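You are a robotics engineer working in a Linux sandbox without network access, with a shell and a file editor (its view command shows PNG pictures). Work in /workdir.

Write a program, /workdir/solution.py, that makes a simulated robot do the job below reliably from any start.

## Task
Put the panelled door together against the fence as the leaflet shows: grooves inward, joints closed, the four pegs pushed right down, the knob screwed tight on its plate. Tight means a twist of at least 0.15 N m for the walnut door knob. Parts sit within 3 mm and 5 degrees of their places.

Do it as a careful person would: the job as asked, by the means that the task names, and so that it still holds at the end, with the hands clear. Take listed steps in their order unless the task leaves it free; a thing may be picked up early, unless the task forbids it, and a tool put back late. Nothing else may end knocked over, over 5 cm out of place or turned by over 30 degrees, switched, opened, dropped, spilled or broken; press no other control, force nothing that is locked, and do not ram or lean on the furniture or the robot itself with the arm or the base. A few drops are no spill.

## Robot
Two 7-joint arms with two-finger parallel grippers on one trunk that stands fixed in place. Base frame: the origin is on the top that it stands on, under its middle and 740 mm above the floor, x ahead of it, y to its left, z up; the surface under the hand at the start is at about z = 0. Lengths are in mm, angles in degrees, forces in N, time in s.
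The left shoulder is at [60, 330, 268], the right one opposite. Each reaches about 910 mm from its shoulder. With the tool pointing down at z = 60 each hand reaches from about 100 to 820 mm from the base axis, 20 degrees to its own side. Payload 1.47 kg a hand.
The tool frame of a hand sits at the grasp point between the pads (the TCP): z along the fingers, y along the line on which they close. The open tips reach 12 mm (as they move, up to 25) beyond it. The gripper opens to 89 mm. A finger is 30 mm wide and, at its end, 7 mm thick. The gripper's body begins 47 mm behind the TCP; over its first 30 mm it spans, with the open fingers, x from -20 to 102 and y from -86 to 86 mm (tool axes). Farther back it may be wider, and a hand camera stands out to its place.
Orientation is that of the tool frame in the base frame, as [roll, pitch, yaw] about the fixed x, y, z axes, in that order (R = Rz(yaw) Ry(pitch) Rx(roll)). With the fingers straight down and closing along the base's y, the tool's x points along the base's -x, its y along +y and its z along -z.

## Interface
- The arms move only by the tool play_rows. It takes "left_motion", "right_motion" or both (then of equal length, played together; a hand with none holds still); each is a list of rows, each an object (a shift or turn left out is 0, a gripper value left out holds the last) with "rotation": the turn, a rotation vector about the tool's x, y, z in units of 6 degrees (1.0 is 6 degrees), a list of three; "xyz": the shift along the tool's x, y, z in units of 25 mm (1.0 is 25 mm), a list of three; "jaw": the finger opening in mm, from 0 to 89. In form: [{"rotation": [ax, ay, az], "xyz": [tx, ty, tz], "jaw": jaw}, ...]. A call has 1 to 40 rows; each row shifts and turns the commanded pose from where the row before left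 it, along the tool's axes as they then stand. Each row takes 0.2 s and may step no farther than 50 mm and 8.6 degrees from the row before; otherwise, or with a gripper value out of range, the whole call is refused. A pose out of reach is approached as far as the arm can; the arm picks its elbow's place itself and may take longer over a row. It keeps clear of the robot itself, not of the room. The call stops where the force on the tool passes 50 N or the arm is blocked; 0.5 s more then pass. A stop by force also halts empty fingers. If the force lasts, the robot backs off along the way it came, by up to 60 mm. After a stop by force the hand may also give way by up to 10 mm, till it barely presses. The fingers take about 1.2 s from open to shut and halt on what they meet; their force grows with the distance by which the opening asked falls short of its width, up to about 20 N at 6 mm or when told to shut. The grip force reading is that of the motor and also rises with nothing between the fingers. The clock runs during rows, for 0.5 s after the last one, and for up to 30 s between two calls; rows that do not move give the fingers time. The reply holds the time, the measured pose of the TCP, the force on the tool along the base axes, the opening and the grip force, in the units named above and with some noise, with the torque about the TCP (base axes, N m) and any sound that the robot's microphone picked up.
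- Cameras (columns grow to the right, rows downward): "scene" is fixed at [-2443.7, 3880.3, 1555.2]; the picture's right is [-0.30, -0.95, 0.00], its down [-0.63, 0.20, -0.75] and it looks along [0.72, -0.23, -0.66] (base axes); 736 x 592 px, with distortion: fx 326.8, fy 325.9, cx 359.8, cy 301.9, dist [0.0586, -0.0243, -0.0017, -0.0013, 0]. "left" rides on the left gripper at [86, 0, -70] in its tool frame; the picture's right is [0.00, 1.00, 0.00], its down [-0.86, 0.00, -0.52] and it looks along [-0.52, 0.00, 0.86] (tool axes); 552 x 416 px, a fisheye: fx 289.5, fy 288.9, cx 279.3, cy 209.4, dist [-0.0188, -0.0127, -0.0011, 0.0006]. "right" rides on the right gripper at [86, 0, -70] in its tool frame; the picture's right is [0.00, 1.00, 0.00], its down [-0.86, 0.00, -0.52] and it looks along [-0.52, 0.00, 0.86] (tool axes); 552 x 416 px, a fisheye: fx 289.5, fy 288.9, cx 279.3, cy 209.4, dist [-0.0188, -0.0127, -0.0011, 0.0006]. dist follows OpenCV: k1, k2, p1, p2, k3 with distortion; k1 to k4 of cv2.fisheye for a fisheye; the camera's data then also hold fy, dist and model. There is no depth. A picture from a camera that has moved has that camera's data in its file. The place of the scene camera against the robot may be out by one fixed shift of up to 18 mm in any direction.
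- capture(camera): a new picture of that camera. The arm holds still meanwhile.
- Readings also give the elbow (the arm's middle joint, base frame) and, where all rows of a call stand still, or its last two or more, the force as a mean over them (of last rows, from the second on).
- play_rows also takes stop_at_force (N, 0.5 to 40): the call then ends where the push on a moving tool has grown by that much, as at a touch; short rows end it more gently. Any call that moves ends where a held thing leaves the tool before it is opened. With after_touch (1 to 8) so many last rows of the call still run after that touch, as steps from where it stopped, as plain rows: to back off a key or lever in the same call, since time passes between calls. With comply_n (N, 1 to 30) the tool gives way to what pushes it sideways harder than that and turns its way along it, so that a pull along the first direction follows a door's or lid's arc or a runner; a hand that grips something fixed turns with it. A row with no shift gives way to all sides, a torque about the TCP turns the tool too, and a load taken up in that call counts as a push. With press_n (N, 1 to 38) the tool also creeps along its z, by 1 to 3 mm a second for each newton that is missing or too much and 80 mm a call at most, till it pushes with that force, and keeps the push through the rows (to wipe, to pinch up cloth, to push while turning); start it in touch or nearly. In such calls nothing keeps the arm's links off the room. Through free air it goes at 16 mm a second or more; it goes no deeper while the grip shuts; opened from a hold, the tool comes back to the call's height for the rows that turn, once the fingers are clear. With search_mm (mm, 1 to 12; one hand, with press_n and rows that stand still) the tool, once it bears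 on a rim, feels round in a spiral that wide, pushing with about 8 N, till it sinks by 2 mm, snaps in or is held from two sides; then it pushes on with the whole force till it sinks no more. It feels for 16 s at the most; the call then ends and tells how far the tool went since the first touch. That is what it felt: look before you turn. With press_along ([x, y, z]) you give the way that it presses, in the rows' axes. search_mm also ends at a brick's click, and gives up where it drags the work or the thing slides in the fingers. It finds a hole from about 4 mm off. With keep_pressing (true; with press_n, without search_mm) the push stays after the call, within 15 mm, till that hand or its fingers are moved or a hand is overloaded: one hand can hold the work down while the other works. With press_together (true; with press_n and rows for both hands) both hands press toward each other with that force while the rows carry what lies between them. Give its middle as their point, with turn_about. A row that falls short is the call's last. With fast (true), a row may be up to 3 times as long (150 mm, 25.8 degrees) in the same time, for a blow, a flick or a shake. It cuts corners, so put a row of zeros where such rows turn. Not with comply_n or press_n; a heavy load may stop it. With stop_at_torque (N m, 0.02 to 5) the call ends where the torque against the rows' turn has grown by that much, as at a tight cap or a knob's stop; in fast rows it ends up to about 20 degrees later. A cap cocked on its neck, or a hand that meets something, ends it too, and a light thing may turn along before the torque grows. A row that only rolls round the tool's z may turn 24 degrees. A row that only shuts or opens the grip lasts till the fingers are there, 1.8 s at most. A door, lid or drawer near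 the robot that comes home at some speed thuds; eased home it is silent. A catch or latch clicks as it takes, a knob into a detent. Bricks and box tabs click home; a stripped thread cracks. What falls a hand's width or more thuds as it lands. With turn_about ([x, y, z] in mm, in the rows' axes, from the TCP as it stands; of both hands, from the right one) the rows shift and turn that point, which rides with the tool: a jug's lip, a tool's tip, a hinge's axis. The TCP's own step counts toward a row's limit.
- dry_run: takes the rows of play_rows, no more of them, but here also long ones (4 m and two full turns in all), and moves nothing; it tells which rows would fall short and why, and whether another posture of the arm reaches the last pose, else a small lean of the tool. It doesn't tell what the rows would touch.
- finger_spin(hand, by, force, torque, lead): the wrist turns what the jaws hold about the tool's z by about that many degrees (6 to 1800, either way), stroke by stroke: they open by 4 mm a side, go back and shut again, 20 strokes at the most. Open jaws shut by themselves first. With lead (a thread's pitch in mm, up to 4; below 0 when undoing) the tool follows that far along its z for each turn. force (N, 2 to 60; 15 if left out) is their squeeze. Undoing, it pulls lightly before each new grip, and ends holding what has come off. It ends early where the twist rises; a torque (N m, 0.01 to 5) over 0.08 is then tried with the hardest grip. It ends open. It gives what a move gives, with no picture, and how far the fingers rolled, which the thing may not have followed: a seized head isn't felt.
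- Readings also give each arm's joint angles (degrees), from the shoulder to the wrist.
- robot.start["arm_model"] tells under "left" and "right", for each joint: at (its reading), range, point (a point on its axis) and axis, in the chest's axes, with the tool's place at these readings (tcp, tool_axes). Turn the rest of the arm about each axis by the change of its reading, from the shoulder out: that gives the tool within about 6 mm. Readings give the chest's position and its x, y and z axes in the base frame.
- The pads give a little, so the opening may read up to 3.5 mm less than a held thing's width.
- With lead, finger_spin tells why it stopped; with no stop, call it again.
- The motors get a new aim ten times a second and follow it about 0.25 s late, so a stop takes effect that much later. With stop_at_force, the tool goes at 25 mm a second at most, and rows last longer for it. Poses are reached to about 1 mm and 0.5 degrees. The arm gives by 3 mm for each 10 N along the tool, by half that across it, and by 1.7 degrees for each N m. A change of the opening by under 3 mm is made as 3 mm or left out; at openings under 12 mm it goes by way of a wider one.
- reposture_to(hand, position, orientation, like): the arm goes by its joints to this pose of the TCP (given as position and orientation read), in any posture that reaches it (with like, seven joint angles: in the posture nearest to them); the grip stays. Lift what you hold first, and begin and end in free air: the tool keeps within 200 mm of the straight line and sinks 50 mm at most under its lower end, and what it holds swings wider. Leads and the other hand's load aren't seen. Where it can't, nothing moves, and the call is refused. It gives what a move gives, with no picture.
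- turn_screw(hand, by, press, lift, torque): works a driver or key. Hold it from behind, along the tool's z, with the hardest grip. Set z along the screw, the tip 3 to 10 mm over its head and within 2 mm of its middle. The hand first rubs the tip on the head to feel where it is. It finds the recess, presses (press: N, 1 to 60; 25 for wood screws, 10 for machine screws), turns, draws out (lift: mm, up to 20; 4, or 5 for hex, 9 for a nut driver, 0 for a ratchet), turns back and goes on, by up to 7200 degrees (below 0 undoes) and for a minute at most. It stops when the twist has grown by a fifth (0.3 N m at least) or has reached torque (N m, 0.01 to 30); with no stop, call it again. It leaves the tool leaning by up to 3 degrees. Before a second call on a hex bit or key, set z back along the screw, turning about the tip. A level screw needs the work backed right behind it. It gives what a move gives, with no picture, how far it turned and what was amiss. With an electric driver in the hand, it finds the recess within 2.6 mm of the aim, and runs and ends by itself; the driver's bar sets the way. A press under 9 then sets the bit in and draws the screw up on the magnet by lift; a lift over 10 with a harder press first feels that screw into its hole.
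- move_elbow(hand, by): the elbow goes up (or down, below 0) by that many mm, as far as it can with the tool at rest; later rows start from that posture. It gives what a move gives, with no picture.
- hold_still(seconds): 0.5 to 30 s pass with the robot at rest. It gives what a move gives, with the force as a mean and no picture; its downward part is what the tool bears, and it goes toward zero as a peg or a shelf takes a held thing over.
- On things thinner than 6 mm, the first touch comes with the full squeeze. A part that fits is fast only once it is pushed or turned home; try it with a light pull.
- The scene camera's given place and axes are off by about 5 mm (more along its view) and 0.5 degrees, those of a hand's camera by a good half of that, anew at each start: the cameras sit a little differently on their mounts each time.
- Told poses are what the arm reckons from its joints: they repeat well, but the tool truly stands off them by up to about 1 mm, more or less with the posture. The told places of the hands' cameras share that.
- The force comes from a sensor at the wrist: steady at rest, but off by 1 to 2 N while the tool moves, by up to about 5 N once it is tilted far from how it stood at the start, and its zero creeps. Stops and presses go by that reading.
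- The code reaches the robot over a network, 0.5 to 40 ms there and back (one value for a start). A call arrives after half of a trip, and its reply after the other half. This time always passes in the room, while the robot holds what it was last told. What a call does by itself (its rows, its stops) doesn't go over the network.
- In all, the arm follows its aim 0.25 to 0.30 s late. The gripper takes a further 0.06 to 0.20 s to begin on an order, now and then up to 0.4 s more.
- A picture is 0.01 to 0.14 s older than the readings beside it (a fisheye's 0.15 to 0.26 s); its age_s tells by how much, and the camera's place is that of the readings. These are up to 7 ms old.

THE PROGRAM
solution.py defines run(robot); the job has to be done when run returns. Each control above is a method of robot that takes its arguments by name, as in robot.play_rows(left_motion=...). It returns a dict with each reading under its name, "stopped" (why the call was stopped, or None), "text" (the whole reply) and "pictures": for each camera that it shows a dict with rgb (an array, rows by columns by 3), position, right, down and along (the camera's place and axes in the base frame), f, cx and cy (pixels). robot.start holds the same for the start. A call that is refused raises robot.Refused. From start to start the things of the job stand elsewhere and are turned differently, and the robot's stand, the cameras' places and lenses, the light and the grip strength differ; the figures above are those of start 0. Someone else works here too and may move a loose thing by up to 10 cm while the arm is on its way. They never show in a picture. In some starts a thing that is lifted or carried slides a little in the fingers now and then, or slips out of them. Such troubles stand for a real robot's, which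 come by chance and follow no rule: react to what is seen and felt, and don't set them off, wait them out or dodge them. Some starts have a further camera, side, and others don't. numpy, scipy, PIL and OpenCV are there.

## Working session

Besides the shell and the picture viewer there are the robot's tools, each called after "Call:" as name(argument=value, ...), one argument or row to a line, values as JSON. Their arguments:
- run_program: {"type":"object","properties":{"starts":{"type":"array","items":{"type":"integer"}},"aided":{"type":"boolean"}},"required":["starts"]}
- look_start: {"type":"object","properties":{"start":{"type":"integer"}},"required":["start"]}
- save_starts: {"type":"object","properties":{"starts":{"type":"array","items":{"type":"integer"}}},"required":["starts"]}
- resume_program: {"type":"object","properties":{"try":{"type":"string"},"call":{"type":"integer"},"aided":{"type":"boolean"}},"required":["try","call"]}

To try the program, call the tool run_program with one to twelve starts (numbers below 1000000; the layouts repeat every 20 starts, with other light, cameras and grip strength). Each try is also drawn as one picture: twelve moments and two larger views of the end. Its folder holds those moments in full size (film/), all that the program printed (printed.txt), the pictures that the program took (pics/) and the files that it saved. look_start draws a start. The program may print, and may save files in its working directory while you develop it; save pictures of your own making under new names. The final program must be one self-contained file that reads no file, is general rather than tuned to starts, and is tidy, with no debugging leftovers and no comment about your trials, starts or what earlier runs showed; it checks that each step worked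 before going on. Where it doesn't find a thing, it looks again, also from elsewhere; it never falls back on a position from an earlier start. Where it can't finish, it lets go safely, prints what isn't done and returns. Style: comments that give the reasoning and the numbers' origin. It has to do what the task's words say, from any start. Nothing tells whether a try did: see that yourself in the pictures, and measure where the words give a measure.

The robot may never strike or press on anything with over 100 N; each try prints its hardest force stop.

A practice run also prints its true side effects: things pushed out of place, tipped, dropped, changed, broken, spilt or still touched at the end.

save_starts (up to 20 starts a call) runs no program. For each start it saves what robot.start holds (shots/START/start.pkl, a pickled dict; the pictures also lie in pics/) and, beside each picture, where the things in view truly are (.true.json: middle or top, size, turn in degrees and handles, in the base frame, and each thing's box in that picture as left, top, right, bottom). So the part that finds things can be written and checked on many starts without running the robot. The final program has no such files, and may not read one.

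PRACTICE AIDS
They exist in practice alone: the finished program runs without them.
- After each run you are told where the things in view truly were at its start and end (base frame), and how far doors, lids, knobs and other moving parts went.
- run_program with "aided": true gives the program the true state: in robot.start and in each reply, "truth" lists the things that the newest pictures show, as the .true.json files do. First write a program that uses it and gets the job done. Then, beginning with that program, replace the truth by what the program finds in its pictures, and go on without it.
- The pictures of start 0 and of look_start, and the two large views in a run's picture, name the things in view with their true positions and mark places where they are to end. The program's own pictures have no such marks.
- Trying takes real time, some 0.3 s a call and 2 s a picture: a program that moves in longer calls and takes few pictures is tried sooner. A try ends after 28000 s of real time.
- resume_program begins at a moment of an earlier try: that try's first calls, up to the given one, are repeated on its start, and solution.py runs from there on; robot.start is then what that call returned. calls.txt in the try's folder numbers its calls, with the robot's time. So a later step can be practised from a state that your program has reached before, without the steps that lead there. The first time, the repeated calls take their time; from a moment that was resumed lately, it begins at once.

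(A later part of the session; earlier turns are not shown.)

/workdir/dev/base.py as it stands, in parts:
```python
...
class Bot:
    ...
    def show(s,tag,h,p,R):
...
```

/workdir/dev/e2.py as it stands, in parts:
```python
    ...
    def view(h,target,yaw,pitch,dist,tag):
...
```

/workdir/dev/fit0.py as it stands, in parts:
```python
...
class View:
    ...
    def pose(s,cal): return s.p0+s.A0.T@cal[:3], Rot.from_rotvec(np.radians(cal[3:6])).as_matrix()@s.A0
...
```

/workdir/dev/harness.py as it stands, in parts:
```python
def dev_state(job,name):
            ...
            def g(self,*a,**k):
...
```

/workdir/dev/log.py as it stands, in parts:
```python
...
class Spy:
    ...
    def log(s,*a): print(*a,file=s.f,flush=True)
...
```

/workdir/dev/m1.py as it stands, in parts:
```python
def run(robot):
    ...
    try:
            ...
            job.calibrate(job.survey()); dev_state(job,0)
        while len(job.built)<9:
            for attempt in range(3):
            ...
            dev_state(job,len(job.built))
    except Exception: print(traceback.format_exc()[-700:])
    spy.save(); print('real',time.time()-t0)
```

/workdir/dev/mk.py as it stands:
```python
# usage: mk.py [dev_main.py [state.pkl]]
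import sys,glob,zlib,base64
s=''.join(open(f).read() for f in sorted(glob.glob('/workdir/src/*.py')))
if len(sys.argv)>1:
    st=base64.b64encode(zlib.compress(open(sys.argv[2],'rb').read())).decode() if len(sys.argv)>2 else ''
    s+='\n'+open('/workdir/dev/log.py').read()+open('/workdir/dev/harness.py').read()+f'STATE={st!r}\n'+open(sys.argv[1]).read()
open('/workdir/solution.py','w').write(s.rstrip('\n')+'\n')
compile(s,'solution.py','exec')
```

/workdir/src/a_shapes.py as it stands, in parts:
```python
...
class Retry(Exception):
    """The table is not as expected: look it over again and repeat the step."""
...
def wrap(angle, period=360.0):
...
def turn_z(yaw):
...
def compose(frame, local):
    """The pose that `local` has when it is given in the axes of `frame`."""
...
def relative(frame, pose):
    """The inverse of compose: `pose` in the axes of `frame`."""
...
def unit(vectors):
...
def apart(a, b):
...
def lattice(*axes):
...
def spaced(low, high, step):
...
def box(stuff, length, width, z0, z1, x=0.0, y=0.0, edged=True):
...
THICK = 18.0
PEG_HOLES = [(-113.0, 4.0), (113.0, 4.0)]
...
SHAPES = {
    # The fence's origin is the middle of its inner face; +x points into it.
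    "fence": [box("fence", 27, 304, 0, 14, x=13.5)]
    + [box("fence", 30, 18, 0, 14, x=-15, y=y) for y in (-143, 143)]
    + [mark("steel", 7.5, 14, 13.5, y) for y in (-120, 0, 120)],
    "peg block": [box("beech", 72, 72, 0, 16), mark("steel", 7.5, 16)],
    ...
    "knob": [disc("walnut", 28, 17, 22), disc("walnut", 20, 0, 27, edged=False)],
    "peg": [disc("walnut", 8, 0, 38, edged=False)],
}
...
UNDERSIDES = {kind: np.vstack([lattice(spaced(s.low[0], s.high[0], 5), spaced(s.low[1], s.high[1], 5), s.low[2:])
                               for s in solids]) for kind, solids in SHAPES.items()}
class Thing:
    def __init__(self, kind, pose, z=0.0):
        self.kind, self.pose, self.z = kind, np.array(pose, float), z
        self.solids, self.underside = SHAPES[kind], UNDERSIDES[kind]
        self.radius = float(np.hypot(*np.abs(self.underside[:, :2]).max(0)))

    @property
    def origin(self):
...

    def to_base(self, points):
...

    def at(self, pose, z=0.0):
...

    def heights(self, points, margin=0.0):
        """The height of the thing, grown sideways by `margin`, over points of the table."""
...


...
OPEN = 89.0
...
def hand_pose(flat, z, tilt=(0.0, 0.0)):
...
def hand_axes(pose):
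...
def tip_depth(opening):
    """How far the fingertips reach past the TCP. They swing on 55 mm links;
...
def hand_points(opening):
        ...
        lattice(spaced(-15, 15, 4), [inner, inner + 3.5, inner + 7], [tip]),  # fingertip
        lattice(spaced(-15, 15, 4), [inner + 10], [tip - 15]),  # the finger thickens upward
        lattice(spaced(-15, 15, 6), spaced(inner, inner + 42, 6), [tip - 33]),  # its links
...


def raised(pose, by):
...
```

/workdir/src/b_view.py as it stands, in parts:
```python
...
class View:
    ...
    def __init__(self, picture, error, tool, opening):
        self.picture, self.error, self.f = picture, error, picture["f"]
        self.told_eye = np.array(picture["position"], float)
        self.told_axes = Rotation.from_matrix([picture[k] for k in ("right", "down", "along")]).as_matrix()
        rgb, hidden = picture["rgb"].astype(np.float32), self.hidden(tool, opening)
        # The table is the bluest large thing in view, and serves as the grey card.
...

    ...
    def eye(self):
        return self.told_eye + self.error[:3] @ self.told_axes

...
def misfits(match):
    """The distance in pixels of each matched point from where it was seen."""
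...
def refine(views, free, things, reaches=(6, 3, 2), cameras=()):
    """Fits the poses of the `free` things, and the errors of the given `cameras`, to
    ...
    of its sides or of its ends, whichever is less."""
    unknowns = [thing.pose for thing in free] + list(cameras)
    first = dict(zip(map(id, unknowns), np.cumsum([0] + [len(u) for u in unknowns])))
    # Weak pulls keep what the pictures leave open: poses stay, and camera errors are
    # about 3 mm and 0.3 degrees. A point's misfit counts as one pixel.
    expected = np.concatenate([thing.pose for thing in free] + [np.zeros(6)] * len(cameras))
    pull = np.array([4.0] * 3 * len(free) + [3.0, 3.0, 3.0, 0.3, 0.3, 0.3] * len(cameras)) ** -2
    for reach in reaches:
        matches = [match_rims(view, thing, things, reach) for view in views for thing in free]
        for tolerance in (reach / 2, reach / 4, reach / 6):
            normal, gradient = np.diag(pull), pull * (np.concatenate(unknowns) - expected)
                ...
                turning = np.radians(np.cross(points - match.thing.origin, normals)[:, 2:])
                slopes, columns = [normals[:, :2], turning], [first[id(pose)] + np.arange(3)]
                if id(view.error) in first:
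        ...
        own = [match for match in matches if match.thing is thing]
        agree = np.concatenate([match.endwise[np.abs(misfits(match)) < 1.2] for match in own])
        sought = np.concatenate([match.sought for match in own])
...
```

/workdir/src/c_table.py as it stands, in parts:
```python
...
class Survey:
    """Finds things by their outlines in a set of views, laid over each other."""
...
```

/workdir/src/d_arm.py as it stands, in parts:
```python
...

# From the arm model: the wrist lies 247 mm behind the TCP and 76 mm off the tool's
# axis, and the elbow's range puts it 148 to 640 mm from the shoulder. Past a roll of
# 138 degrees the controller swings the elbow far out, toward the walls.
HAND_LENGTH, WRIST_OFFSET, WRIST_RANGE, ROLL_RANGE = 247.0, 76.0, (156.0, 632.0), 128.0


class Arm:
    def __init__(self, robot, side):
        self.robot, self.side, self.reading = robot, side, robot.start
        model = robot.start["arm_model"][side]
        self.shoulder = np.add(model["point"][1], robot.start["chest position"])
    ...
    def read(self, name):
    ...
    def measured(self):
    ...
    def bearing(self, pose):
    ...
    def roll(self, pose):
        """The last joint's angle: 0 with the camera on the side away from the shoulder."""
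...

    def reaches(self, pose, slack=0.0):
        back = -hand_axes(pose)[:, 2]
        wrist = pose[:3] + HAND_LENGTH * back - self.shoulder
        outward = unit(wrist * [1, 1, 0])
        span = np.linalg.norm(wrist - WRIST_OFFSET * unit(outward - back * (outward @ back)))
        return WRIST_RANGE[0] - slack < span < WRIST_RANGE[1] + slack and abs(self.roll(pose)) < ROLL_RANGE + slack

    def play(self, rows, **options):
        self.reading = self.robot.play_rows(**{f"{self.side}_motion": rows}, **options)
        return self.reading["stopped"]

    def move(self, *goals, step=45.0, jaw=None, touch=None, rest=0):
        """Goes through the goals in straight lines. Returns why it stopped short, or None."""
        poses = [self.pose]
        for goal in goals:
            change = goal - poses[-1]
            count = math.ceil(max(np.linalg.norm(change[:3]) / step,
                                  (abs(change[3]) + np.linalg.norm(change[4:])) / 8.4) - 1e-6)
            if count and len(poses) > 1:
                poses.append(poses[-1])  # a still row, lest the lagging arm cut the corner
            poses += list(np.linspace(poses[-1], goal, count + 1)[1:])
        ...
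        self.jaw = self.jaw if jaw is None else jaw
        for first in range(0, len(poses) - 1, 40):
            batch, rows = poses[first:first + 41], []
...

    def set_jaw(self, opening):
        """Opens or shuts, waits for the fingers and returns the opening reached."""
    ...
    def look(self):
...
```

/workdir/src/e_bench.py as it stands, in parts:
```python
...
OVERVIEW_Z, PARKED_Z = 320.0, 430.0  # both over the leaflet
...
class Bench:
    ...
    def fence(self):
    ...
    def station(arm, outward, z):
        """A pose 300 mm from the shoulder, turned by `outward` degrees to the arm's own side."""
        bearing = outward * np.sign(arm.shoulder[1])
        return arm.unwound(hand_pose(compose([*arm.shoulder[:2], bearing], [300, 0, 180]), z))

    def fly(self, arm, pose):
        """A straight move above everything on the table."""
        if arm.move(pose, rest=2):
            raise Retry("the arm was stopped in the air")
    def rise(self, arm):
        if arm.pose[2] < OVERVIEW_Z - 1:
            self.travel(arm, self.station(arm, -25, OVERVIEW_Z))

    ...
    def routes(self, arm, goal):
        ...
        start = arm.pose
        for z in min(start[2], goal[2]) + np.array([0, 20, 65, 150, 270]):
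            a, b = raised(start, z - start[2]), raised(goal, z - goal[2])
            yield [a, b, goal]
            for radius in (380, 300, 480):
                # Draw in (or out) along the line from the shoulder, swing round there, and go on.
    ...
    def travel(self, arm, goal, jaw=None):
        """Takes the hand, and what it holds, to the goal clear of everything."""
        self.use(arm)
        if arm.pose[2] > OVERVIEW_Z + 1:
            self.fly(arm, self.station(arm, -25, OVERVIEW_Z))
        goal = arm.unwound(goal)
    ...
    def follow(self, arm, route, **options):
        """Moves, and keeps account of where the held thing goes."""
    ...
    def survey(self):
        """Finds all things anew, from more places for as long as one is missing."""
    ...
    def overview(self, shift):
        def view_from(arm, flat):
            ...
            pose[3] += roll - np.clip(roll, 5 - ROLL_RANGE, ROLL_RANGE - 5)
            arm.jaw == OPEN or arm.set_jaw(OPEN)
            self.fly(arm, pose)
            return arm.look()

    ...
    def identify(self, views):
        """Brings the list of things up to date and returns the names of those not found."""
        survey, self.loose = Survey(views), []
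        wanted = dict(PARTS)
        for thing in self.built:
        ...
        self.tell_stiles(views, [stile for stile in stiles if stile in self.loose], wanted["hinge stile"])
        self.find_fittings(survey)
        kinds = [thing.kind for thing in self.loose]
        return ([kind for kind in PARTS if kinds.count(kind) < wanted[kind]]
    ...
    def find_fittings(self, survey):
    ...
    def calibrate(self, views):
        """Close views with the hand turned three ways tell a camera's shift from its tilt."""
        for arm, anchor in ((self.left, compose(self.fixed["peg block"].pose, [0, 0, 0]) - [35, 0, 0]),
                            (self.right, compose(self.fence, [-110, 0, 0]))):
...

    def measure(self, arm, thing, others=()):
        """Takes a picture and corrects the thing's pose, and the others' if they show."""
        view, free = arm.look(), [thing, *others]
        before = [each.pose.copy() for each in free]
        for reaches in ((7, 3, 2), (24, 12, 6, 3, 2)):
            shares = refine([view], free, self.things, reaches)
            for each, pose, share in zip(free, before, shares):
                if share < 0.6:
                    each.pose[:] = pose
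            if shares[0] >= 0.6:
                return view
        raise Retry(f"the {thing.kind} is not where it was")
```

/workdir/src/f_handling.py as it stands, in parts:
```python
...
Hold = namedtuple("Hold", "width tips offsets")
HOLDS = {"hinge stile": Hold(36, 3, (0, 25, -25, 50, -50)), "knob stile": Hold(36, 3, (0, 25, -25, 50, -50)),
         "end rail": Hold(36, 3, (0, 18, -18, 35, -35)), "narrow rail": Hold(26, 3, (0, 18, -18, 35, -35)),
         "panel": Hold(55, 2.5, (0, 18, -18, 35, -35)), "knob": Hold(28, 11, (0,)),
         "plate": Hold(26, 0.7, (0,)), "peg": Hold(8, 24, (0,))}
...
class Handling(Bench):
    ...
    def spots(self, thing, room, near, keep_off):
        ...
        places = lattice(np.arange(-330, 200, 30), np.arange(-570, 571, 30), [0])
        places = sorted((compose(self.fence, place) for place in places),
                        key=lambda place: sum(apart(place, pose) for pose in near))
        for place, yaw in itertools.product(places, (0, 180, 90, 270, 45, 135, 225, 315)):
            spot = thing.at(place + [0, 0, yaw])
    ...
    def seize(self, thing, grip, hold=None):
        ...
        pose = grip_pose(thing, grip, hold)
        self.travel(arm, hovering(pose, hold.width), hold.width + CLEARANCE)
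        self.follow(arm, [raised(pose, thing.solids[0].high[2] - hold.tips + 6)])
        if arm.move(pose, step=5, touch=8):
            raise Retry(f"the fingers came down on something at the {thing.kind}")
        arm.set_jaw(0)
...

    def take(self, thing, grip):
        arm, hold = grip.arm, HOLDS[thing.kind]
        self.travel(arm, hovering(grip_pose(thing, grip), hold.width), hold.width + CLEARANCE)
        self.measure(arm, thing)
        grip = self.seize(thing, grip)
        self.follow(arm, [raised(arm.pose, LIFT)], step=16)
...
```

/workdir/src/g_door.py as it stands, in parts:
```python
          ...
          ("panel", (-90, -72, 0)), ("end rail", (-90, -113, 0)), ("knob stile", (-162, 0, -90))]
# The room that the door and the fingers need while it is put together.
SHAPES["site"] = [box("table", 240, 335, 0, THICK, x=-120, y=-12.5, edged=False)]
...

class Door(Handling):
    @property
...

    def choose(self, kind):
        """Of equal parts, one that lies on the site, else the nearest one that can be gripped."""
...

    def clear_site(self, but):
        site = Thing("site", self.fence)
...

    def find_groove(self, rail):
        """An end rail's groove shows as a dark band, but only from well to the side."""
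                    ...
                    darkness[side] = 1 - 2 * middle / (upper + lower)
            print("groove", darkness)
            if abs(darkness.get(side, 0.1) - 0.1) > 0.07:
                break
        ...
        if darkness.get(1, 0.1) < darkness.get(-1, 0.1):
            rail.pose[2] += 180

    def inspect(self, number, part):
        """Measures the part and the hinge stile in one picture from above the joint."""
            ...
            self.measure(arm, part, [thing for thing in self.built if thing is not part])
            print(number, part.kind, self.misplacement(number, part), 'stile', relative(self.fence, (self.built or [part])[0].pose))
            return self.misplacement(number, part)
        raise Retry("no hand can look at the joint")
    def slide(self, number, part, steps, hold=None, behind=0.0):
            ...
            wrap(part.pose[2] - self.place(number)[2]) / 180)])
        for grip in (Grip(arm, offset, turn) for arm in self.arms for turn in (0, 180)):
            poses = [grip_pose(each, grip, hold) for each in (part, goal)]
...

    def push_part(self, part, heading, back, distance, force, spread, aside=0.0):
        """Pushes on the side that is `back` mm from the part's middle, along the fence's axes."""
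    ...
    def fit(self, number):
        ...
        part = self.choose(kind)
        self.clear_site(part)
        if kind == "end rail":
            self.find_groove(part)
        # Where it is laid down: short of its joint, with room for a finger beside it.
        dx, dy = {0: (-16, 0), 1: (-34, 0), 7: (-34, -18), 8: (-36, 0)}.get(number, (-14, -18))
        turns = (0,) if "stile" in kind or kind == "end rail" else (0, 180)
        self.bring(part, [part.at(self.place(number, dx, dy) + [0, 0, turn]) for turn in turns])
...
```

```bash
cd /workdir && cat > dev/ed.py <<'E'
def edit(path,*pairs):
    s=open('/workdir/src/'+path).read()
    for a,b in zip(pairs[::2],pairs[1::2]):
        if isinstance(a,tuple):
            assert s.count(a[0])==1,(path,a[0],s.count(a[0])); i=s.index(a[0]); j=s.index(a[1],i+1) if a[1] else len(s); s=s[:i]+b+s[j:]
        else:
            assert s.count(a)==1,(path,a,s.count(a)); s=s.replace(a,b)
    open('/workdir/src/'+path,'w').write(s)
E
python3 - <<'E'
exec(open('/workdir/dev/ed.py').read())
edit('b_view.py',
'''        self.told_eye = np.array(picture["position"], float)
''','''        self.told_eye = np.array(picture["position"], float)
        self.rise = np.zeros(1)  # the arm truly stands up to 1 mm off, anew in each posture
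''',
"return self.told_eye + self.error[:3] @ self.told_axes","return self.told_eye + self.error[:3] @ self.told_axes + [0, 0, self.rise[0]]",
"    unknowns = [thing.pose for thing in free] + list(cameras)\n","    unknowns = [thing.pose for thing in free] + list(cameras) + [view.rise for view in views]\n",
("    # Weak pulls keep","    for reach in reaches:"),
'''    # Weak pulls keep what the pictures leave open: poses stay, and camera errors are
    # about 3 mm and 0.3 degrees. A point's misfit counts as one pixel. Only long things
    # should tell a view's height, so that is pulled harder than its spread suggests.
    spreads = [4.0] * 3 * len(free) + [3.0, 3.0, 3.0, 0.3, 0.3, 0.3] * len(cameras) + [0.15] * len(views)
    pull, expected = np.array(spreads) ** -2, np.concatenate(unknowns)
    expected[3 * len(free):] = 0
''',
"for tolerance in (reach / 2, reach / 4, reach / 6):","for tolerance in (reach / 2, reach / 3, reach / 3):",
"slopes, columns = [normals[:, :2], turning], [first[id(pose)] + np.arange(3)]",
'''slopes = [normals[:, :2], turning, -normals[:, 2:]]
                columns = [first[id(pose)] + np.arange(3), [first[id(view.rise)]]]''',
"np.abs(misfits(match)) < 1.2]","np.abs(misfits(match)) < 1.5]")
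edit('d_arm.py',
("# From the arm model","class Arm:"),
'''# From the arm model: the wrist lies 247 mm behind the TCP and 76 mm off the tool's
# axis, and the elbow's range puts it 148 to 640 mm from the shoulder. Past a roll of
# 138 degrees the controller swings the elbow far out, toward the walls.
UPPER_ARM, FOREARM, HAND_LENGTH, WRIST_OFFSET = 297.7, 351.2, 247.0, 76.0
WRIST_RANGE, ROLL_RANGE = (156.0, 632.0), 128.0
# The wall may be 265 mm beside a shoulder, and the elbow's housing takes 135 of them.
ELBOW_OUT = 95.0


''',
("    def reaches(","    def play("),
'''    def reaches(self, pose, slack=0.0):
        """Whether the arm gets there with its elbow straight up, and not out behind it."""
        back = -hand_axes(pose)[:, 2]
        wrist = pose[:3] + HAND_LENGTH * back - self.shoulder
        outward = unit(wrist * [1, 1, 0])
        wrist -= WRIST_OFFSET * unit(outward - back * (outward @ back))
        span = np.linalg.norm(wrist)
        if not WRIST_RANGE[0] - slack < span < WRIST_RANGE[1] + slack or abs(self.roll(pose)) > ROLL_RANGE + slack:
            return False
        bend = math.acos((UPPER_ARM ** 2 + span ** 2 - FOREARM ** 2) / (2 * UPPER_ARM * span))
        ahead = UPPER_ARM * math.sin(math.atan2(wrist @ outward, wrist[2]) - bend)
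        return min(ahead, 0) * outward[1] * np.sign(self.shoulder[1]) < ELBOW_OUT + slack

    def straighten(self):
        """The elbow drifts sideways as the arm swings round. At its highest it is back in line."""
        elbow = np.subtract(self.read("elbow"), self.shoulder)
        if abs(elbow @ turn_z(self.bearing(self.pose))[:, 1]) > 35:
            self.reading = self.robot.move_elbow(hand=self.side, by=60)

''',
("        for first in range(0, len(poses) - 1, 40):","    def set_jaw"),
'''        while len(poses) > 1:
            # One call takes 40 rows, and no more of a swing than the elbow stays in line for.
            batch, rows = poses[:41], []
            for a, b in zip(batch, batch[1:]):
                axes = hand_axes(a)
                turn = Rotation.from_matrix(axes.T @ hand_axes(b)).as_rotvec(degrees=True)
                rows.append({"xyz": ((b - a)[:3] @ axes / 25).tolist(), "rotation": (turn / 6).tolist()})
                if abs(self.bearing(b) - self.bearing(batch[0])) > 35 and len(rows) < len(poses) - 5:
                    break
            if jaw is not None:
                rows[0]["jaw"] = float(jaw)
            stopped = self.play(rows, **({"stop_at_force": float(touch)} if touch else {}))
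            poses = poses[len(rows):]
            self.pose = self.measured() if stopped else poses[0].copy()
            if stopped:
                return stopped
            if step > 30:
                self.straighten()
        if np.linalg.norm(self.read("force")) < 3:
            # Rows add up from the commanded pose, which is never told. In free air the
            # reading shows it, give or take the 0.5 mm by which single moves miss.
            self.pose += (self.measured() - self.pose) * [0.6, 0.6, 0.6, 0.3, 0.3, 0.3]
        return None

''')
edit('e_bench.py',
"for z in min(start[2], goal[2]) + np.array([0, 20, 65, 150, 270]):","for z in min(start[2], goal[2]) + np.array([0, 20, 65, 150, 270]):",
"anchor in ((self.left, compose(self.fixed[\"peg block\"].pose, [0, 0, 0]) - [35, 0, 0]),","anchor in ((self.left, self.fixed[\"peg block\"].pose - [35, 0, 0]),",
"            arm.jaw == OPEN or arm.set_jaw(OPEN)\n            self.fly(arm, pose)\n","            self.fly(arm, pose, OPEN)\n",
"def fly(self, arm, pose):","def fly(self, arm, pose, jaw=None):","arm.move(pose, rest=2):","arm.move(pose, jaw=jaw, rest=2):",
"        if arm.pose[2] < OVERVIEW_Z - 1:\n            self.travel(arm, self.station(arm, -25, OVERVIEW_Z))","        if arm.pose[2] < OVERVIEW_Z - 5:\n            self.travel(arm, self.station(arm, -15, OVERVIEW_Z))",
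"        if arm.pose[2] > OVERVIEW_Z + 1:\n            self.fly(arm, self.station(arm, -25, OVERVIEW_Z))","        if arm.pose[2] > OVERVIEW_Z + 5:\n            self.fly(arm, self.station(arm, -15, OVERVIEW_Z))",
'"""A pose 300 mm from the shoulder','"""A pose 340 mm from the shoulder',"[300, 0, 180]","[340, 0, 180]",
"for radius in (380, 300, 480):","for radius in (380, 310, 480):")
edit('f_handling.py',
'''        places = sorted((compose(self.fence, place) for place in places),
                        key=lambda place: sum(apart(place, pose) for pose in near))
''','''        places = [compose(self.fence, place) for place in places]
        places = [place for place in places if all(apart(place, arm.shoulder) > 280 for arm in self.arms)]
        places.sort(key=lambda place: sum(apart(place, pose) for pose in near))
''',
'''        self.travel(arm, hovering(pose, hold.width), hold.width + CLEARANCE)
        self.follow(arm, [raised(pose, thing.solids[0].high[2] - hold.tips + 6)])
        if arm.move(pose, step=5, touch=8):
''','''        above = hovering(pose, hold.width)
        if np.abs(above - arm.pose).max() > 4:
            self.travel(arm, above, hold.width + CLEARANCE)
        if arm.move(raised(pose, 25), pose, step=5, touch=8):
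''')
edit('a_shapes.py','''    "peg": [disc''','''    # The room that the door and the fingers need while it is put together, in the fence's axes.
    "site": [box("table", 250, 335, 0, THICK, x=-125, y=-12.5, edged=False)],
    "peg": [disc''')
edit('g_door.py',
("# The room that the door","class Door"),"\n\n",
("    def clear_site","    def find_groove"),
'''    def make_room(self, part, laid, home):
        """Moves off the site what lies where the part and the fingers round it will be."""
        for thing in list(self.loose):
            outline = thing.to_base(thing.underside)
            if thing is not part and (laid.heights(outline, 40).any() or home.heights(outline, 15).any()):
                self.bring(thing, [], Thing("site", self.fence))

''',
'''        self.clear_site(part)
        if kind == "end rail":
            self.find_groove(part)
''','',
'''        turns = (0,) if''','''        self.make_room(part, part.at(self.place(number, dx, dy)), part.at(self.place(number)))
        if kind == "end rail":
            self.find_groove(part)
        turns = (0,) if''')
E
sed -i "s/^python3 dev.*//" dev/m1.py; python3 dev/mk.py dev/m1.py
```

```text
(no output)
```

Call:
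run_program(
  starts=[0],
  aided=true,
)

```text
start 0: the program ran to its end; ended at 336 s after 180 calls; force stops 0; side effects: none; picture: runs/009_start0/film.png
truly, at the start (base frame, mm): hinge stile middle [349.0, 282.0, 9.0], turned -10.0 degrees; knob stile middle [137.0, 156.0, 14.0], turned -160.0 degrees; end rail middle [183.0, 472.0, 9.0], turned -140.0 degrees; narrow rail middle [490.0, -368.0, 9.0], turned 108.0 degrees; end rail middle [575.0, 480.0, 9.0], turned 53.0 degrees; narrow rail middle [376.0, 63.0, 9.0], turned 4.0 degrees; maple panel middle [184.0, -112.0, 9.0], turned 27.0 degrees; maple panel middle [192.0, -272.0, 9.0], turned -144.0 degrees; maple panel middle [341.0, -458.0, 9.0], turned -18.0 degrees; walnut peg middle [408.0, 437.0, 23.0], turned -90.0 degrees; walnut peg middle [452.0, 437.0, 23.0], turned -90.0 degrees; walnut peg middle [408.0, 393.0, 23.0], turned -90.0 degrees; walnut peg middle [452.0, 393.0, 23.0], turned -90.0 degrees; brass knob plate middle [375.0, -360.0, 12.0], turned -90.0 degrees; walnut door knob middle [288.0, -202.0, 14.0], turned -89.0 degrees; door leaflet middle [583.0, 0.0, 133.0], turned -90.0 degrees
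truly, at the end (base frame, mm): hinge stile middle [422.0, 41.0, 9.0], turned 90.0 degrees; knob stile middle [351.0, 280.0, 14.0], turned 0.0 degrees; end rail middle [183.0, 472.0, 9.0], turned -140.0 degrees; narrow rail middle [490.0, -368.0, 9.0], turned 108.0 degrees; end rail middle [350.0, 156.0, 9.0], turned 178.0 degrees; narrow rail middle [380.0, -170.0, 9.0], turned 0.0 degrees; maple panel middle [351.0, 113.0, 9.0], turned 0.0 degrees; maple panel middle [192.0, -272.0, 9.0], turned -144.0 degrees; maple panel middle [341.0, -458.0, 9.0], turned -18.0 degrees; walnut peg middle [408.0, 437.0, 23.0], turned -90.0 degrees; walnut peg middle [452.0, 437.0, 23.0], turned -90.0 degrees; walnut peg middle [408.0, 393.0, 23.0], turned -90.0 degrees; walnut peg middle [452.0, 393.0, 23.0], turned -90.0 degrees; brass knob plate middle [375.0, -360.0, 12.0], turned -90.0 degrees; walnut door knob middle [288.0, -202.0, 14.0], turned -89.0 degrees
0 hinge stile [-15.65   0.01   0.02] stile [-33.65   0.01  90.02]
0 hinge stile [-0.41  0.   -0.04] stile [-18.41   0.    89.96]
groove {1: np.float32(0.28146243)}
1 end rail [-33.07   0.28  -0.21] stile [-18.28  -0.24  90.  ]
1 end rail [-0.39  0.02  0.04] stile [-18.77  -0.25  89.95]
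2 panel [-13.92 -18.45  -0.38] stile [-22.56  -0.41  88.23]
2 panel [ -0.09 -19.06  -0.  ] stile [-18.93  -0.35  89.84]
RETRY 156 the panel is not where it was
RETRY 180 the panel is hemmed in
ion.py", line 1209, in fit
    self.bring(part, [part.at(self.place(number, dx, dy) + [0, 0, turn]) for turn in turns])
    ~~~~~~~~~~^^^^^^^^^^^^^^^^^^^^^^^^^^^^^^^^^^^^^^^^^^^^^^^^^^^^^^^^^^^^^^^^^^^^^^^^^^^^^^
  File "solution.py", line 1279, in g
    r=f(self,*a,**k)
  File "solution.py", line 976, in bring
    self.lay(thing, *self.fetch(thing, goals, keep_off))
                     ~~~~~~~~~~^^^^^^^^^^^^^^^^^^^^^^^^
  File "solution.py", line 967, in fetch
    self.drag(thing)
    ~~~~~~~~~^^^^^^^
  File "solution.py", line 1279, in g
    r=f(self,*a,**k)
  File "solution.py", line 1056, in drag
    raise Retry(f"the {thing.kind} is hemmed in")
<run_path>.Retry: the panel is hemmed in

real 492.0882167816162
```

```bash
cd /workdir && cat > dev/lg.sh <<'E'
# lg.sh run from to : compact log between two call numbers
awk -v a=$2 -v b=$3 '/^#/{n=substr($1,2)+0} n>=a&&n<=b' runs/$1/log.txt | sed -e "s/{'stop_at_force': /{F/" -e 's/ o\[\([^,]*\), \([^,]*\), \([^]]*\)\]/ y\3/' -e 's/ T\[[^]]*\]//' -e 's/ J\[[^]]*\]//' -e 's/ play / /' -e 's/capture /cap /' -e 's/, /,/g' -e 's/  */ /g' ${4:+-e} ${4:+'s/ e\[[^]]*\]//'} | grep -v '^> measure' | cut -c1-${W:-150}
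E
grep -n -A1 -B1 move runs/009_start0/log.txt | head -14 | sed -e 's/ T\[[^]]*\]//' | cut -c1-200; grep -c move runs/009_start0/log.txt; grep '===' runs/009_start0/log.txt; n=$(grep '=== state 1' runs/009_start0/log.txt | awk '{print $6}'); bash dev/lg.sh 009_start0 $((n-8)) $n x;  n=$(grep '=== state 2' runs/009_start0/log.txt | awk '{print $6}'); echo; bash dev/lg.sh 009_start0 $((n-11)) $n x; echo; bash dev/lg.sh 009_start0 133 157 x
```

```text
2-#2 play l  t1.9 p[454.5, 368.6, 320.5] o[-180.0, 0.1, -180.0] F[0.0, 0.0, -0.2] w88.8 g0.0 J[-60, -24, 44, 117, 17, 80, 158] e[49, 236, 550]  
3:#3 move l {'by': 60} t2.9 p[454.5, 368.4, 320.2] o[-180.0, 0.0, -180.0] F[0.0, 0.1, -0.1] w88.8 g0.1 J[-50, -21, 37, 118, 13, 79, 162] e[42, 258, 555]  
4-#4 play l  t7.9 p[388.7, 417.7, 430.3] o[180.0, -0.3, 14.9] F[0.0, -0.2, -0.2] w88.8 g0.1 J[-20, -23, 4, 106, 1, 96, -1] e[-1, 302, 558]  
--
6-#5 play r  t13.2 p[400.3, -169.9, 319.5] o[-180.0, -0.1, -0.1] F[0.2, -0.1, 0.0] w88.8 g0.0 J[1, -21, 20, 121, 7, 78, 18] e[-3, -312, 559]  
7:#6 move r {'by': 60} t14.1 p[400.4, -169.9, 319.6] o[-180.0, -0.1, 0.0] F[0.2, -0.2, -0.1] w88.8 g0.1 J[1, -21, 20, 121, 7, 78, 18] e[-2, -313, 559]  
8-#7 capture right -> pic 0
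--
11-#10 play r  t19.9 p[410.2, -397.7, 320.1] o[-179.9, -0.1, 100.1] F[-0.1, -0.1, -0.1] w88.8 g0.1 J[11, -25, -18, 124, -7, 79, -103] e[-15, -362, 554]  
12:#11 move r {'by': 60} t20.8 p[410.2, -397.7, 320.1] o[-179.9, -0.1, 100.0] F[0.0, -0.1, -0.1] w88.8 g0.0 J[11, -25, -18, 124, -7, 79, -103] e[-15, -362, 554]  
13-#12 capture right -> pic 2
--
17-#16 play r  t27.7 p[319.7, -98.1, 320.1] o[-179.8, 0.2, -79.9] F[0.1, 0.0, 0.1] w88.8 g0.1 J[6, -29, 27, 126, 13, 80, 108] e[-47, -318, 545]  
18:#17 move r {'by': 60} t28.7 p[319.7, -98.3, 319.8] o[-179.9, 0.2, -79.9] F[0.0, 0.3, 0.0] w88.8 g0.1 J[17, -27, 19, 126, 8, 79, 112] e[-32, -341, 550]  
20
=== state 0 after call 41
=== state 1 after call 71
=== state 2 after call 129
#63 cap right -> pic 16
< hinge stile[406.8 40.5 90. ]
#64 r t130.8 p[370.7,40.2,94.3] y0.1 F[0.2,-0.1,-0.3] w59.6 g0.0 
#65 cap right -> pic 17
< hinge stile[407. 40.3 90.1]
> push [388.98 40.32 0.03] 16.649993415208073 12 50
#66 r t132.5 p[370.0,40.3,73.5] y0.2 F[0.5,-0.2,-0.3] w49.6 g0.0 
#67 r {F8.0} t135.1 p[369.9,40.6,26.1] y0.2 F[0.4,-0.1,-0.4] w49.6 g0.1 
#68 r {F12.0} t138.8 p[389.0,40.1,26.1] y0.1 F[-2.9,0.3,1.2] w49.6 g0.2 
#69 r t140.6 p[370.1,40.2,72.9] y0.1 F[0.3,-0.1,-0.3] w49.6 g0.1 
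#70 r t142.2 p[370.6,39.9,95.0] y0.1 F[0.5,-0.4,-0.4] w59.6 g0.0 
#71 cap right -> pic 18
< hinge stile[422.2 40.3 90. ]
=== state 1 after call 71
> fit 1
> bring knob stile[137.2 156.5 200. ] .. site[440.6 40.3 0. ]
> take knob stile[137.2 156.5 200. ] G(right,0.0,0)

#118 r t228.1 p[388.4,-241.5,320.4] y15.0 F[0.4,0.2,0.1] w47.6 g0.1 
#119 r t232.3 p[341.9,154.4,95.1] y0.1 F[0.6,0.4,-0.4] w59.6 g0.0 
#120 cap right -> pic 26
< end rail[317.5 153.3 179.8]
> slide 1 end rail[317.5 153.3 179.8] ..
> seize end rail[317.5 153.3 179.8] G(right,0.0,0) Hold(width=36,tips=3,offsets=(0,18,-18,35,-35))
#121 r t234.1 p[317.9,153.0,74.7] y0.0 F[0.6,0.2,-0.3] w45.6 g0.1 
#122 r {F8.0} t236.8 p[317.6,153.5,27.6] y0.0 F[0.7,0.3,-0.1] w45.6 g0.0 
#123 r t238.2 p[317.7,153.6,27.8] y-0.4 F[0.7,0.6,0.1] w36.0 g19.9 
#124 r {F10.0} t239.5 p[321.9,152.9,28.0] y-0.4 F[0.1,0.2,0.2] w36.0 g20.3 
#125 r {F25.0} t243.5 p[350.6,153.3,27.9] y0.1 F[-2.6,0.4,1.1] w36.0 g19.8 
#126 r t244.4 p[352.5,152.6,27.9] y0.1 F[0.6,0.2,-0.1] w43.2 g0.0 
#127 r t245.8 p[351.7,152.6,74.0] y0.1 F[0.9,0.0,0.0] w43.2 g0.0 
#128 r t247.4 p[371.7,152.8,95.1] y0.1 F[0.7,0.2,0.0] w60.4 g0.0 
#129 cap right -> pic 27
< end rail[350.2 153.1 180.1]
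=== state 2 after call 129
> fit 2
> bring panel[ 184.2 -111.8 26.7] ..
> take panel[ 184.2 -111.8 26.7] G(right,0.0,180)

#133 r t255.2 p[184.4,-111.4,24.9] y27.2 F[0.7,-0.1,0.5] w54.8 g19.1 
#134 r t256.1 p[184.2,-111.1,56.8] y27.2 F[0.7,0.1,-0.8] w54.8 g19.5 
> lay panel[ 184.3 -111.3 27.1] G(right,0.0,180) panel[336.6 94. 0. ]
#135 r t258.7 p[337.0,94.0,57.0] y-0.1 F[0.7,0.0,-0.8] w54.8 g19.2 
#136 r {F10.0} t260.7 p[337.1,94.3,25.1] y-0.1 F[0.6,0.0,-0.2] w54.8 g19.7 
#137 r t261.8 p[336.9,93.1,24.7] y-0.1 F[0.0,-1.0,-0.3] w66.0 g0.3 
#138 r t263.2 p[336.9,93.3,69.7] y-0.1 F[0.4,0.0,-0.2] w66.0 g0.1 
#139 cap right -> pic 29
< panel[336.4 93.3 -0.3]
#140 r t264.9 p[361.1,93.3,95.2] y0.2 F[0.7,0.1,0.1] w60.0 g0.1 
#141 cap right -> pic 30
< panel[336.7 93.4 -0.3]
> slide 2 panel[336.7 93.4 -0.3] ..
> seize panel[336.7 93.4 -0.3] G(right,-0.0,0) Hold(width=55,tips=2.5,offsets=(0,18,-18,35,-35))
#142 r t270.8 p[336.9,93.5,72.2] y179.5 F[0.7,0.2,-0.3] w65.2 g0.0 
#143 move r {'by': 60} t271.8 p[336.3,93.6,72.7] y179.5 F[0.4,0.1,0.1] w65.2 g0.1 
#144 r {F8.0} t274.6 p[337.2,93.7,24.2] y179.5 F[0.8,0.0,0.0] w65.2 g0.1 
#145 r t276.3 p[337.2,93.6,24.4] y179.5 F[0.7,-0.1,0.1] w54.8 g19.8 
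#146 r {F10.0} t278.6 p[351.9,93.2,24.4] y179.9 F[0.1,-0.3,0.0] w54.8 g19.5 
#147 r t280.1 p[352.0,92.9,24.4] y179.9 F[0.8,-1.3,-0.2] w62.0 g0.1 
#148 r t281.5 p[351.5,93.4,70.3] y179.9 F[0.7,-0.1,0.2] w62.0 g0.1 
#149 r t287.3 p[370.7,93.7,95.2] y0.2 F[0.7,-0.2,-0.2] w59.2 g0.1 
#150 cap right -> pic 31
< panel[350.5 92.9 360. ]
> push [350.53 65.37 90.03] 19.064409312635213 10 50
#151 r t291.0 p[351.3,46.5,73.8] y90.1 F[0.8,0.1,0.0] w50.0 g0.1 
#152 r {F8.0} t293.6 p[350.5,46.1,26.0] y90.0 F[1.0,0.1,0.3] w50.0 g0.2 
#153 r {F10.0} t297.8 p[351.1,70.0,26.6] y90.0 F[1.1,-0.2,-0.2] w50.0 g0.0 
#154 r t299.6 p[350.0,47.0,73.2] y90.0 F[1.0,0.0,0.1] w50.0 g0.0 
#155 r t303.2 p[371.0,93.2,94.6] y0.2 F[0.9,0.3,-0.1] w60.0 g0.0 
#156 cap right -> pic 32
RETRY the panel is not where it was
> survey
#157 r t305.7 p[388.5,-242.7,95.1] y15.0 F[1.0,0.4,-0.1] w60.0 g0.0 
```

```bash
cd /workdir && cat > /tmp/a.py <<'E'
import pickle,numpy as np,cv2,sys
P=pickle.load(open('runs/009_start0/pics.pkl','rb'))
Q=[p for p in P if p['n']<=156][-4:]
print([p['n'] for p in Q])
ims=[p['rgb'] for p in Q]
cv2.imwrite('v/a.png',np.vstack([np.hstack(ims[:2]),np.hstack(ims[2:])])[...,::-1])
E
python3 /tmp/a.py
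```

```text
[139, 141, 150, 156]
```

View /workdir/v/a.png

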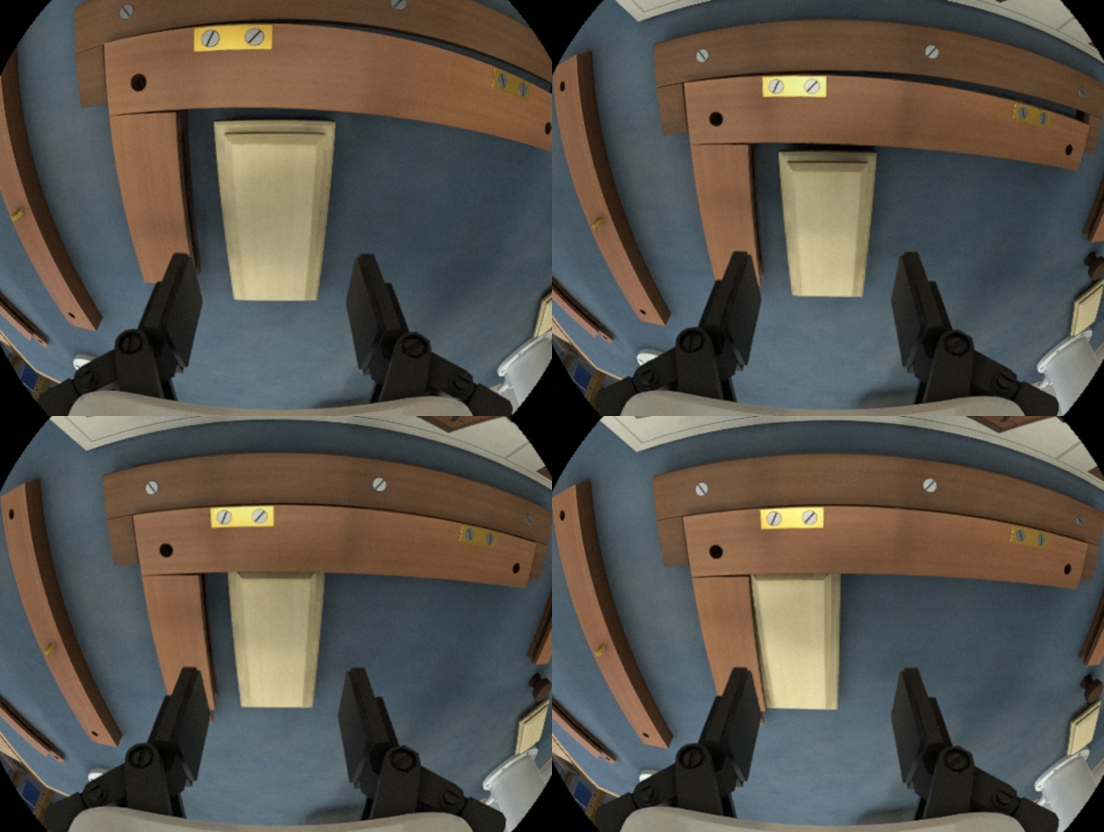

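```bash
cd /workdir && python3 - <<'E'
exec(open('/workdir/dev/ed.py').read())
edit('a_shapes.py',
"[inner + 10], [tip - 15]),  # the finger thickens upward","[inner + 9.5], [tip - 8]),  # the finger thickens upward,\n        lattice(spaced(-15, 15, 4), [inner + 12], [tip - 15]),  # by a third of a mm for each mm",
"        self.solids, self.underside = SHAPES[kind], UNDERSIDES[kind]\n","        self.solids, self.underside = SHAPES[kind], UNDERSIDES[kind]\n        self.groove_known = kind != \"end rail\"\n")
edit('d_arm.py',"[:, 1]) > 35:","[:, 1]) > 75:",
"    def set_jaw(",'''    def feel(self, force, search=None):
        """Presses along the tool; with `search`, feels that far round for a hole first."""
        self.play([{}] * 8, press_n=float(force), **({"search_mm": float(search)} if search else {}))
        self.pose = self.measured()

    def set_jaw(''')
edit('e_bench.py',
("    def measure(self",None),
'''    def measure(self, arm, thing, others=()):
        """Takes a picture and corrects the thing's pose, and the others' if they show."""
        view, free = arm.look(), [thing, *others]
        for reaches in ((7, 3, 2), (24, 12, 6, 3, 2)):
            before = [each.pose.copy() for each in free]
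            shares = refine([view], free, self.things, reaches) if free else []
            for each, pose, share in list(zip(free, before, shares)):
                if share < 0.6:
                    each.pose[:] = pose
                else:
                    free.remove(each)
        if thing in free:
            raise Retry(f"the {thing.kind} is not where it was")
        return view


''',
"        survey, self.loose = Survey(views), []\n","        survey, earlier, self.loose = Survey(views), self.loose, []\n",
"        self.find_fittings(survey)\n",'''        for old, new in itertools.product(earlier, self.loose):
            turn = old.pose[2] - new.pose[2]
            if old.kind == new.kind == "end rail" and apart(old.pose, new.pose) < 35 and abs(wrap(turn, 180)) < 20:
                new.pose[2] += turn - wrap(turn, 180)
                new.groove_known = old.groove_known
        self.find_fittings(survey)
''')
edit('f_handling.py',
'''    def take(self, thing, grip):
        arm, hold = grip.arm, HOLDS[thing.kind]
        self.travel(arm, hovering(grip_pose(thing, grip), hold.width), hold.width + CLEARANCE)
        self.measure(arm, thing)
''','''    def sight(self, arm, thing):
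        """Measures a thing from above. The pegs and the plate have their places on their holders."""
        holder = self.fixed.get({"peg": "peg block", "plate": "plate stand"}.get(thing.kind))
        if holder is None or thing.z == 0:
            return self.measure(arm, thing)
        seat = relative(holder.pose, thing.pose)
        view = self.measure(arm, holder)
        thing.pose = compose(holder.pose, seat)
        return view

    def take(self, thing, grip):
        arm, hold = grip.arm, HOLDS[thing.kind]
        self.travel(arm, hovering(grip_pose(thing, grip), hold.width), hold.width + CLEARANCE)
        self.sight(arm, thing)
''')
edit('g_door.py',
("class Door","    @property"),'''# Where each is laid down, from its place: clear of its joint (tenons are 26 long, the
# fence's arms 30), and with room for an opening finger beside it.
LAID = [(-38, 0), (-34, 0)] + [(-14, -25)] * 5 + [(-34, -22), (-38, 0)]
STILE_SHORT = -20.0  # how far a stile can go in with a finger still in front of it
# A rail is led by its rear tenon, as the panel leaves no room for a finger beside its body.
BY_TENON, TENON_BEHIND = Hold(24, 3, ()), 79.0


class Door(Handling):
''',
("    def choose(","    def make_room"),
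'''    def lies_ready(self, number, part):
        """Whether the part is where it gets laid down, or further in, and the right way round."""
        dx, dy, turn = relative(self.frame, part.pose) - PLACES[number][1]
        period = 180 if part.kind in ("panel", "narrow rail") else 360
        return (part.groove_known and abs(wrap(turn, period)) < 7
                and LAID[number][0] - 12 < dx < 4 and LAID[number][1] - 12 < dy < 8)

    def choose(self, number):
        """Of equal parts: one on the site, else the nearest one that can be gripped."""
        site = Thing("site", self.fence)
        return min((thing for thing in self.loose if thing.kind == PLACES[number][0]), key=lambda thing: (
            not self.lies_ready(number, thing), not site.heights(thing.to_base(thing.underside)).any(),
            not self.grips(thing, self.room(1, thing)), apart(thing.pose, self.fence)))

''',
"            rail.pose[2] += 180\n","            rail.pose[2] += 180\n        rail.groove_known = True\n",
'''            print(number, part.kind, self.misplacement(number, part), 'stile', relative(self.fence, (self.built or [part])[0].pose))
''','''            self.robot.log('  off', number, part.kind, self.misplacement(number, part), 'built', [self.misplacement(i, t).round(1).tolist() for i, t in enumerate(self.built)])
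''',
'            print("groove", darkness)\n','            self.robot.log("  groove", darkness)\n',
("        for grip in (Grip(arm, offset, turn)","            poses = "),
'''        grips = [Grip(arm, offset, turn) for arm in self.arms for turn in (0, 180)]
        for grip in sorted(grips, key=lambda g: (g.arm is not self.working,
                                                 abs(grip_pose(part, g)[3] - g.arm.pose[3]))):
''',
("    def push_part(",None),
'''    def shove(self, part, heading, back, distance, force, spread, aside=0.0):
        """Pushes the part on by `distance`, at its face `back` mm behind its middle."""
        contact = compose([*part.pose[:2], self.fence[2] + heading], [-back, aside, 0])
        self.push(contact, distance, force, spread)
        part.pose[:2] += distance * turn_z(contact[2])[:2, 0]

    def advance(self, number, part):
        """Looks at the part and does the next thing that it needs. False once it is home."""
        dx, dy, turn = self.inspect(number, part)
        if "stile" in part.kind:
            if dx < STILE_SHORT - 8:
                self.slide(number, part, [(-32, 0, 10), (STILE_SHORT, 0, 20)])
                dx = self.misplacement(number, part)[0]
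            elif dx > -1.0 and abs(turn) < 0.5:
                return False
            # 2 mm past its place, the arm's give makes 13 N.
            self.shove(part, 0, 18, 2 - dx, 30, 70)
            part.pose = self.place(number)
        elif part.kind == "end rail":
            if dx > -1.0 and abs(dy - 80 * math.radians(turn)) < 1.0:  # the rear tenon's tip
                return False
            lead_in = [(-30, min(dy, 0) / 2, 10), (-30, 0, 10)] if dx < -25 else []
            self.slide(number, part, lead_in + [(1.0, 0, 20)], BY_TENON, TENON_BEHIND)
        elif dx < -1.2 and dy > -18:
            self.shove(part, 0, 58.5, -dx, 10, 0 if part.kind == "narrow rail" else 30)
        elif dy < -1.0 or abs(turn) > 1.5:
            if dx < -1.2:
                self.slide(number, part, [(0, dy, 10)])
                dy = self.misplacement(number, part)[1]
            self.shove(part, 90, HOLDS[part.kind].width / 2, -dy, 10, 50)
            part.pose[2] -= self.misplacement(number, part)[2]
        else:
            return False
        return True

    def settle(self, number, part):
        if all(self.advance(number, part) for _ in range(5)):
            raise Retry(f"the {part.kind} does not go home")

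    def fit(self, number):
        part, laid = self.choose(number), self.place(number, *LAID[number])
        self.make_room(part, part.at(laid), part.at(self.place(number)))
        if not part.groove_known:
            self.find_groove(part)
        if not self.lies_ready(number, part):
            turns = (0, 180) if part.kind in ("panel", "narrow rail") else (0,)
            self.bring(part, [part.at(laid + [0, 0, turn]) for turn in turns])
        if part.kind == "knob stile":
            # The end rails can swing by 2 degrees in their mortises, 5 mm at the free tenons.
            for rail in (1, 7):
                self.settle(rail, self.built[rail])
        self.settle(number, part)
        self.loose.remove(part)
        self.built.append(part)

    # ---- pegs, plate and knob

    def hold_over(self, thing, stile, spot, z, clear):
        """Fetches the thing and holds it `clear` mm over a spot on a stile, where it is to
        stand at height z. Returns the arm and the pose that puts it there."""
        def seat(yaw):
            return thing.at([*stile.to_base([*spot, 0])[:2], yaw], z)

        grip, goal = self.fetch(thing, [seat(yaw) for yaw in range(0, 360, 30)])
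        arm = grip.arm

        def seated():
            return arm.pose + [*(seat(0).origin - thing.origin), 0, 0, 0]

        self.travel(arm, raised(grip_pose(goal, grip), max(clear + 12, LIFT)))
        self.check_hold(arm, thing)
        self.measure(arm, stile)
        self.follow(arm, [raised(seated(), clear)], step=10, rest=1)
        for _ in range(3):  # single moves miss by up to 1 mm
            if apart(arm.measured(), seated()) > 0.4:
                self.follow(arm, [raised(seated(), clear + 2), raised(seated(), clear)], step=10, rest=1)
        return arm, seated()

    def peg(self, stile, hole):
        def ways(peg):
            room = self.room(1, peg)
            goals = [peg.at([*stile.to_base([*hole, 0])[:2], yaw]) for yaw in range(0, 360, 30)]
            return len(set(self.grips(peg, room)) & {grip for goal in goals for grip in self.grips(goal, room)})

        peg = max((thing for thing in self.loose if thing.kind == "peg"), key=ways)
        arm, home = self.hold_over(peg, stile, hole, 0.0, THICK + 4)
        if self.follow(arm, [raised(home, THICK - 5)], step=1.5, touch=4):
            arm.feel(15, 5)
        self.follow(arm, [arm.pose + [0, 0, home[2] - 2 - arm.pose[2], 0, 0, 0]], step=2, touch=20)
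        peg.pose[:2], peg.z = home[:2], 0.0
        self.release(arm)
        arm.look()
        arm.set_jaw(0)
        arm.move(hand_pose(arm.pose[[0, 1, 3]], 38 + tip_depth(0) - 7), step=1.5, touch=25)
        self.follow(arm, [hovering(arm.pose, 0)], step=25, rest=2)
        self.loose.remove(peg)
        self.built.append(peg)

    def plate(self):
        plate = next(thing for thing in self.loose if thing.kind == "plate")
        arm, home = self.hold_over(plate, self.built[8], (0, 0), THICK, 14)
        arm.look()
        if self.follow(arm, [raised(home, 5)], step=1.5, touch=4):
            arm.feel(10, 5)
        self.follow(arm, [arm.pose + [0, 0, home[2] - 0.5 - arm.pose[2], 0, 0, 0]], step=2, touch=8)
        plate.pose[:2], plate.z = home[:2], THICK
        self.release(arm)
        arm.look()
        self.loose.remove(plate)
        self.built.append(plate)

    def knob(self):
        knob = next(thing for thing in self.loose if thing.kind == "knob")
        arm, home = self.hold_over(knob, self.built[8], (0, 0), THICK + 4, 10)
        self.follow(arm, [home], step=1, touch=4)
        for _ in range(3):
            arm.reading = self.robot.finger_spin(hand=arm.side, by=1800, lead=1.0, torque=0.22)
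            print(arm.reading["text"][:400])
        arm.pose = arm.measured()
        self.release(arm)
        arm.look()


''')
s=open('/workdir/dev/m1.py').read()
a=s.index("        while len(job.built)<9"); b=s.index("    except Exception")
s=s[:a]+'''        steps=[lambda n=n:job.fit(n) for n in range(9)]+[lambda s=s,h=h:job.peg(job.built[s],PEG_HOLES[h]) for s,h in((0,0),(0,1),(8,0),(8,1))]+[job.plate,job.knob]
        for n in range(len(job.built),15):
            for attempt in range(3):
                try: steps[n](); break
                except Retry as e:
                    print('RETRY',spy.n,e); spy.log('RETRY',e)
                    if 'not where' not in str(e) or attempt==2: raise
                    job.survey()
            dev_state(job,n+1)
'''+s[b:]
open('/workdir/dev/m1.py','w').write(s)
E
python3 dev/mk.py dev/m1.py runs/009_start0/state_2.pkl; sed -n '127,131p' runs/009_start0/calls.txt | cut -c1-150
```

```text
127 245.8 s play_rows
128 247.4 s play_rows
129 247.4 s capture
130 250.7 s play_rows
131 250.7 s capture
```

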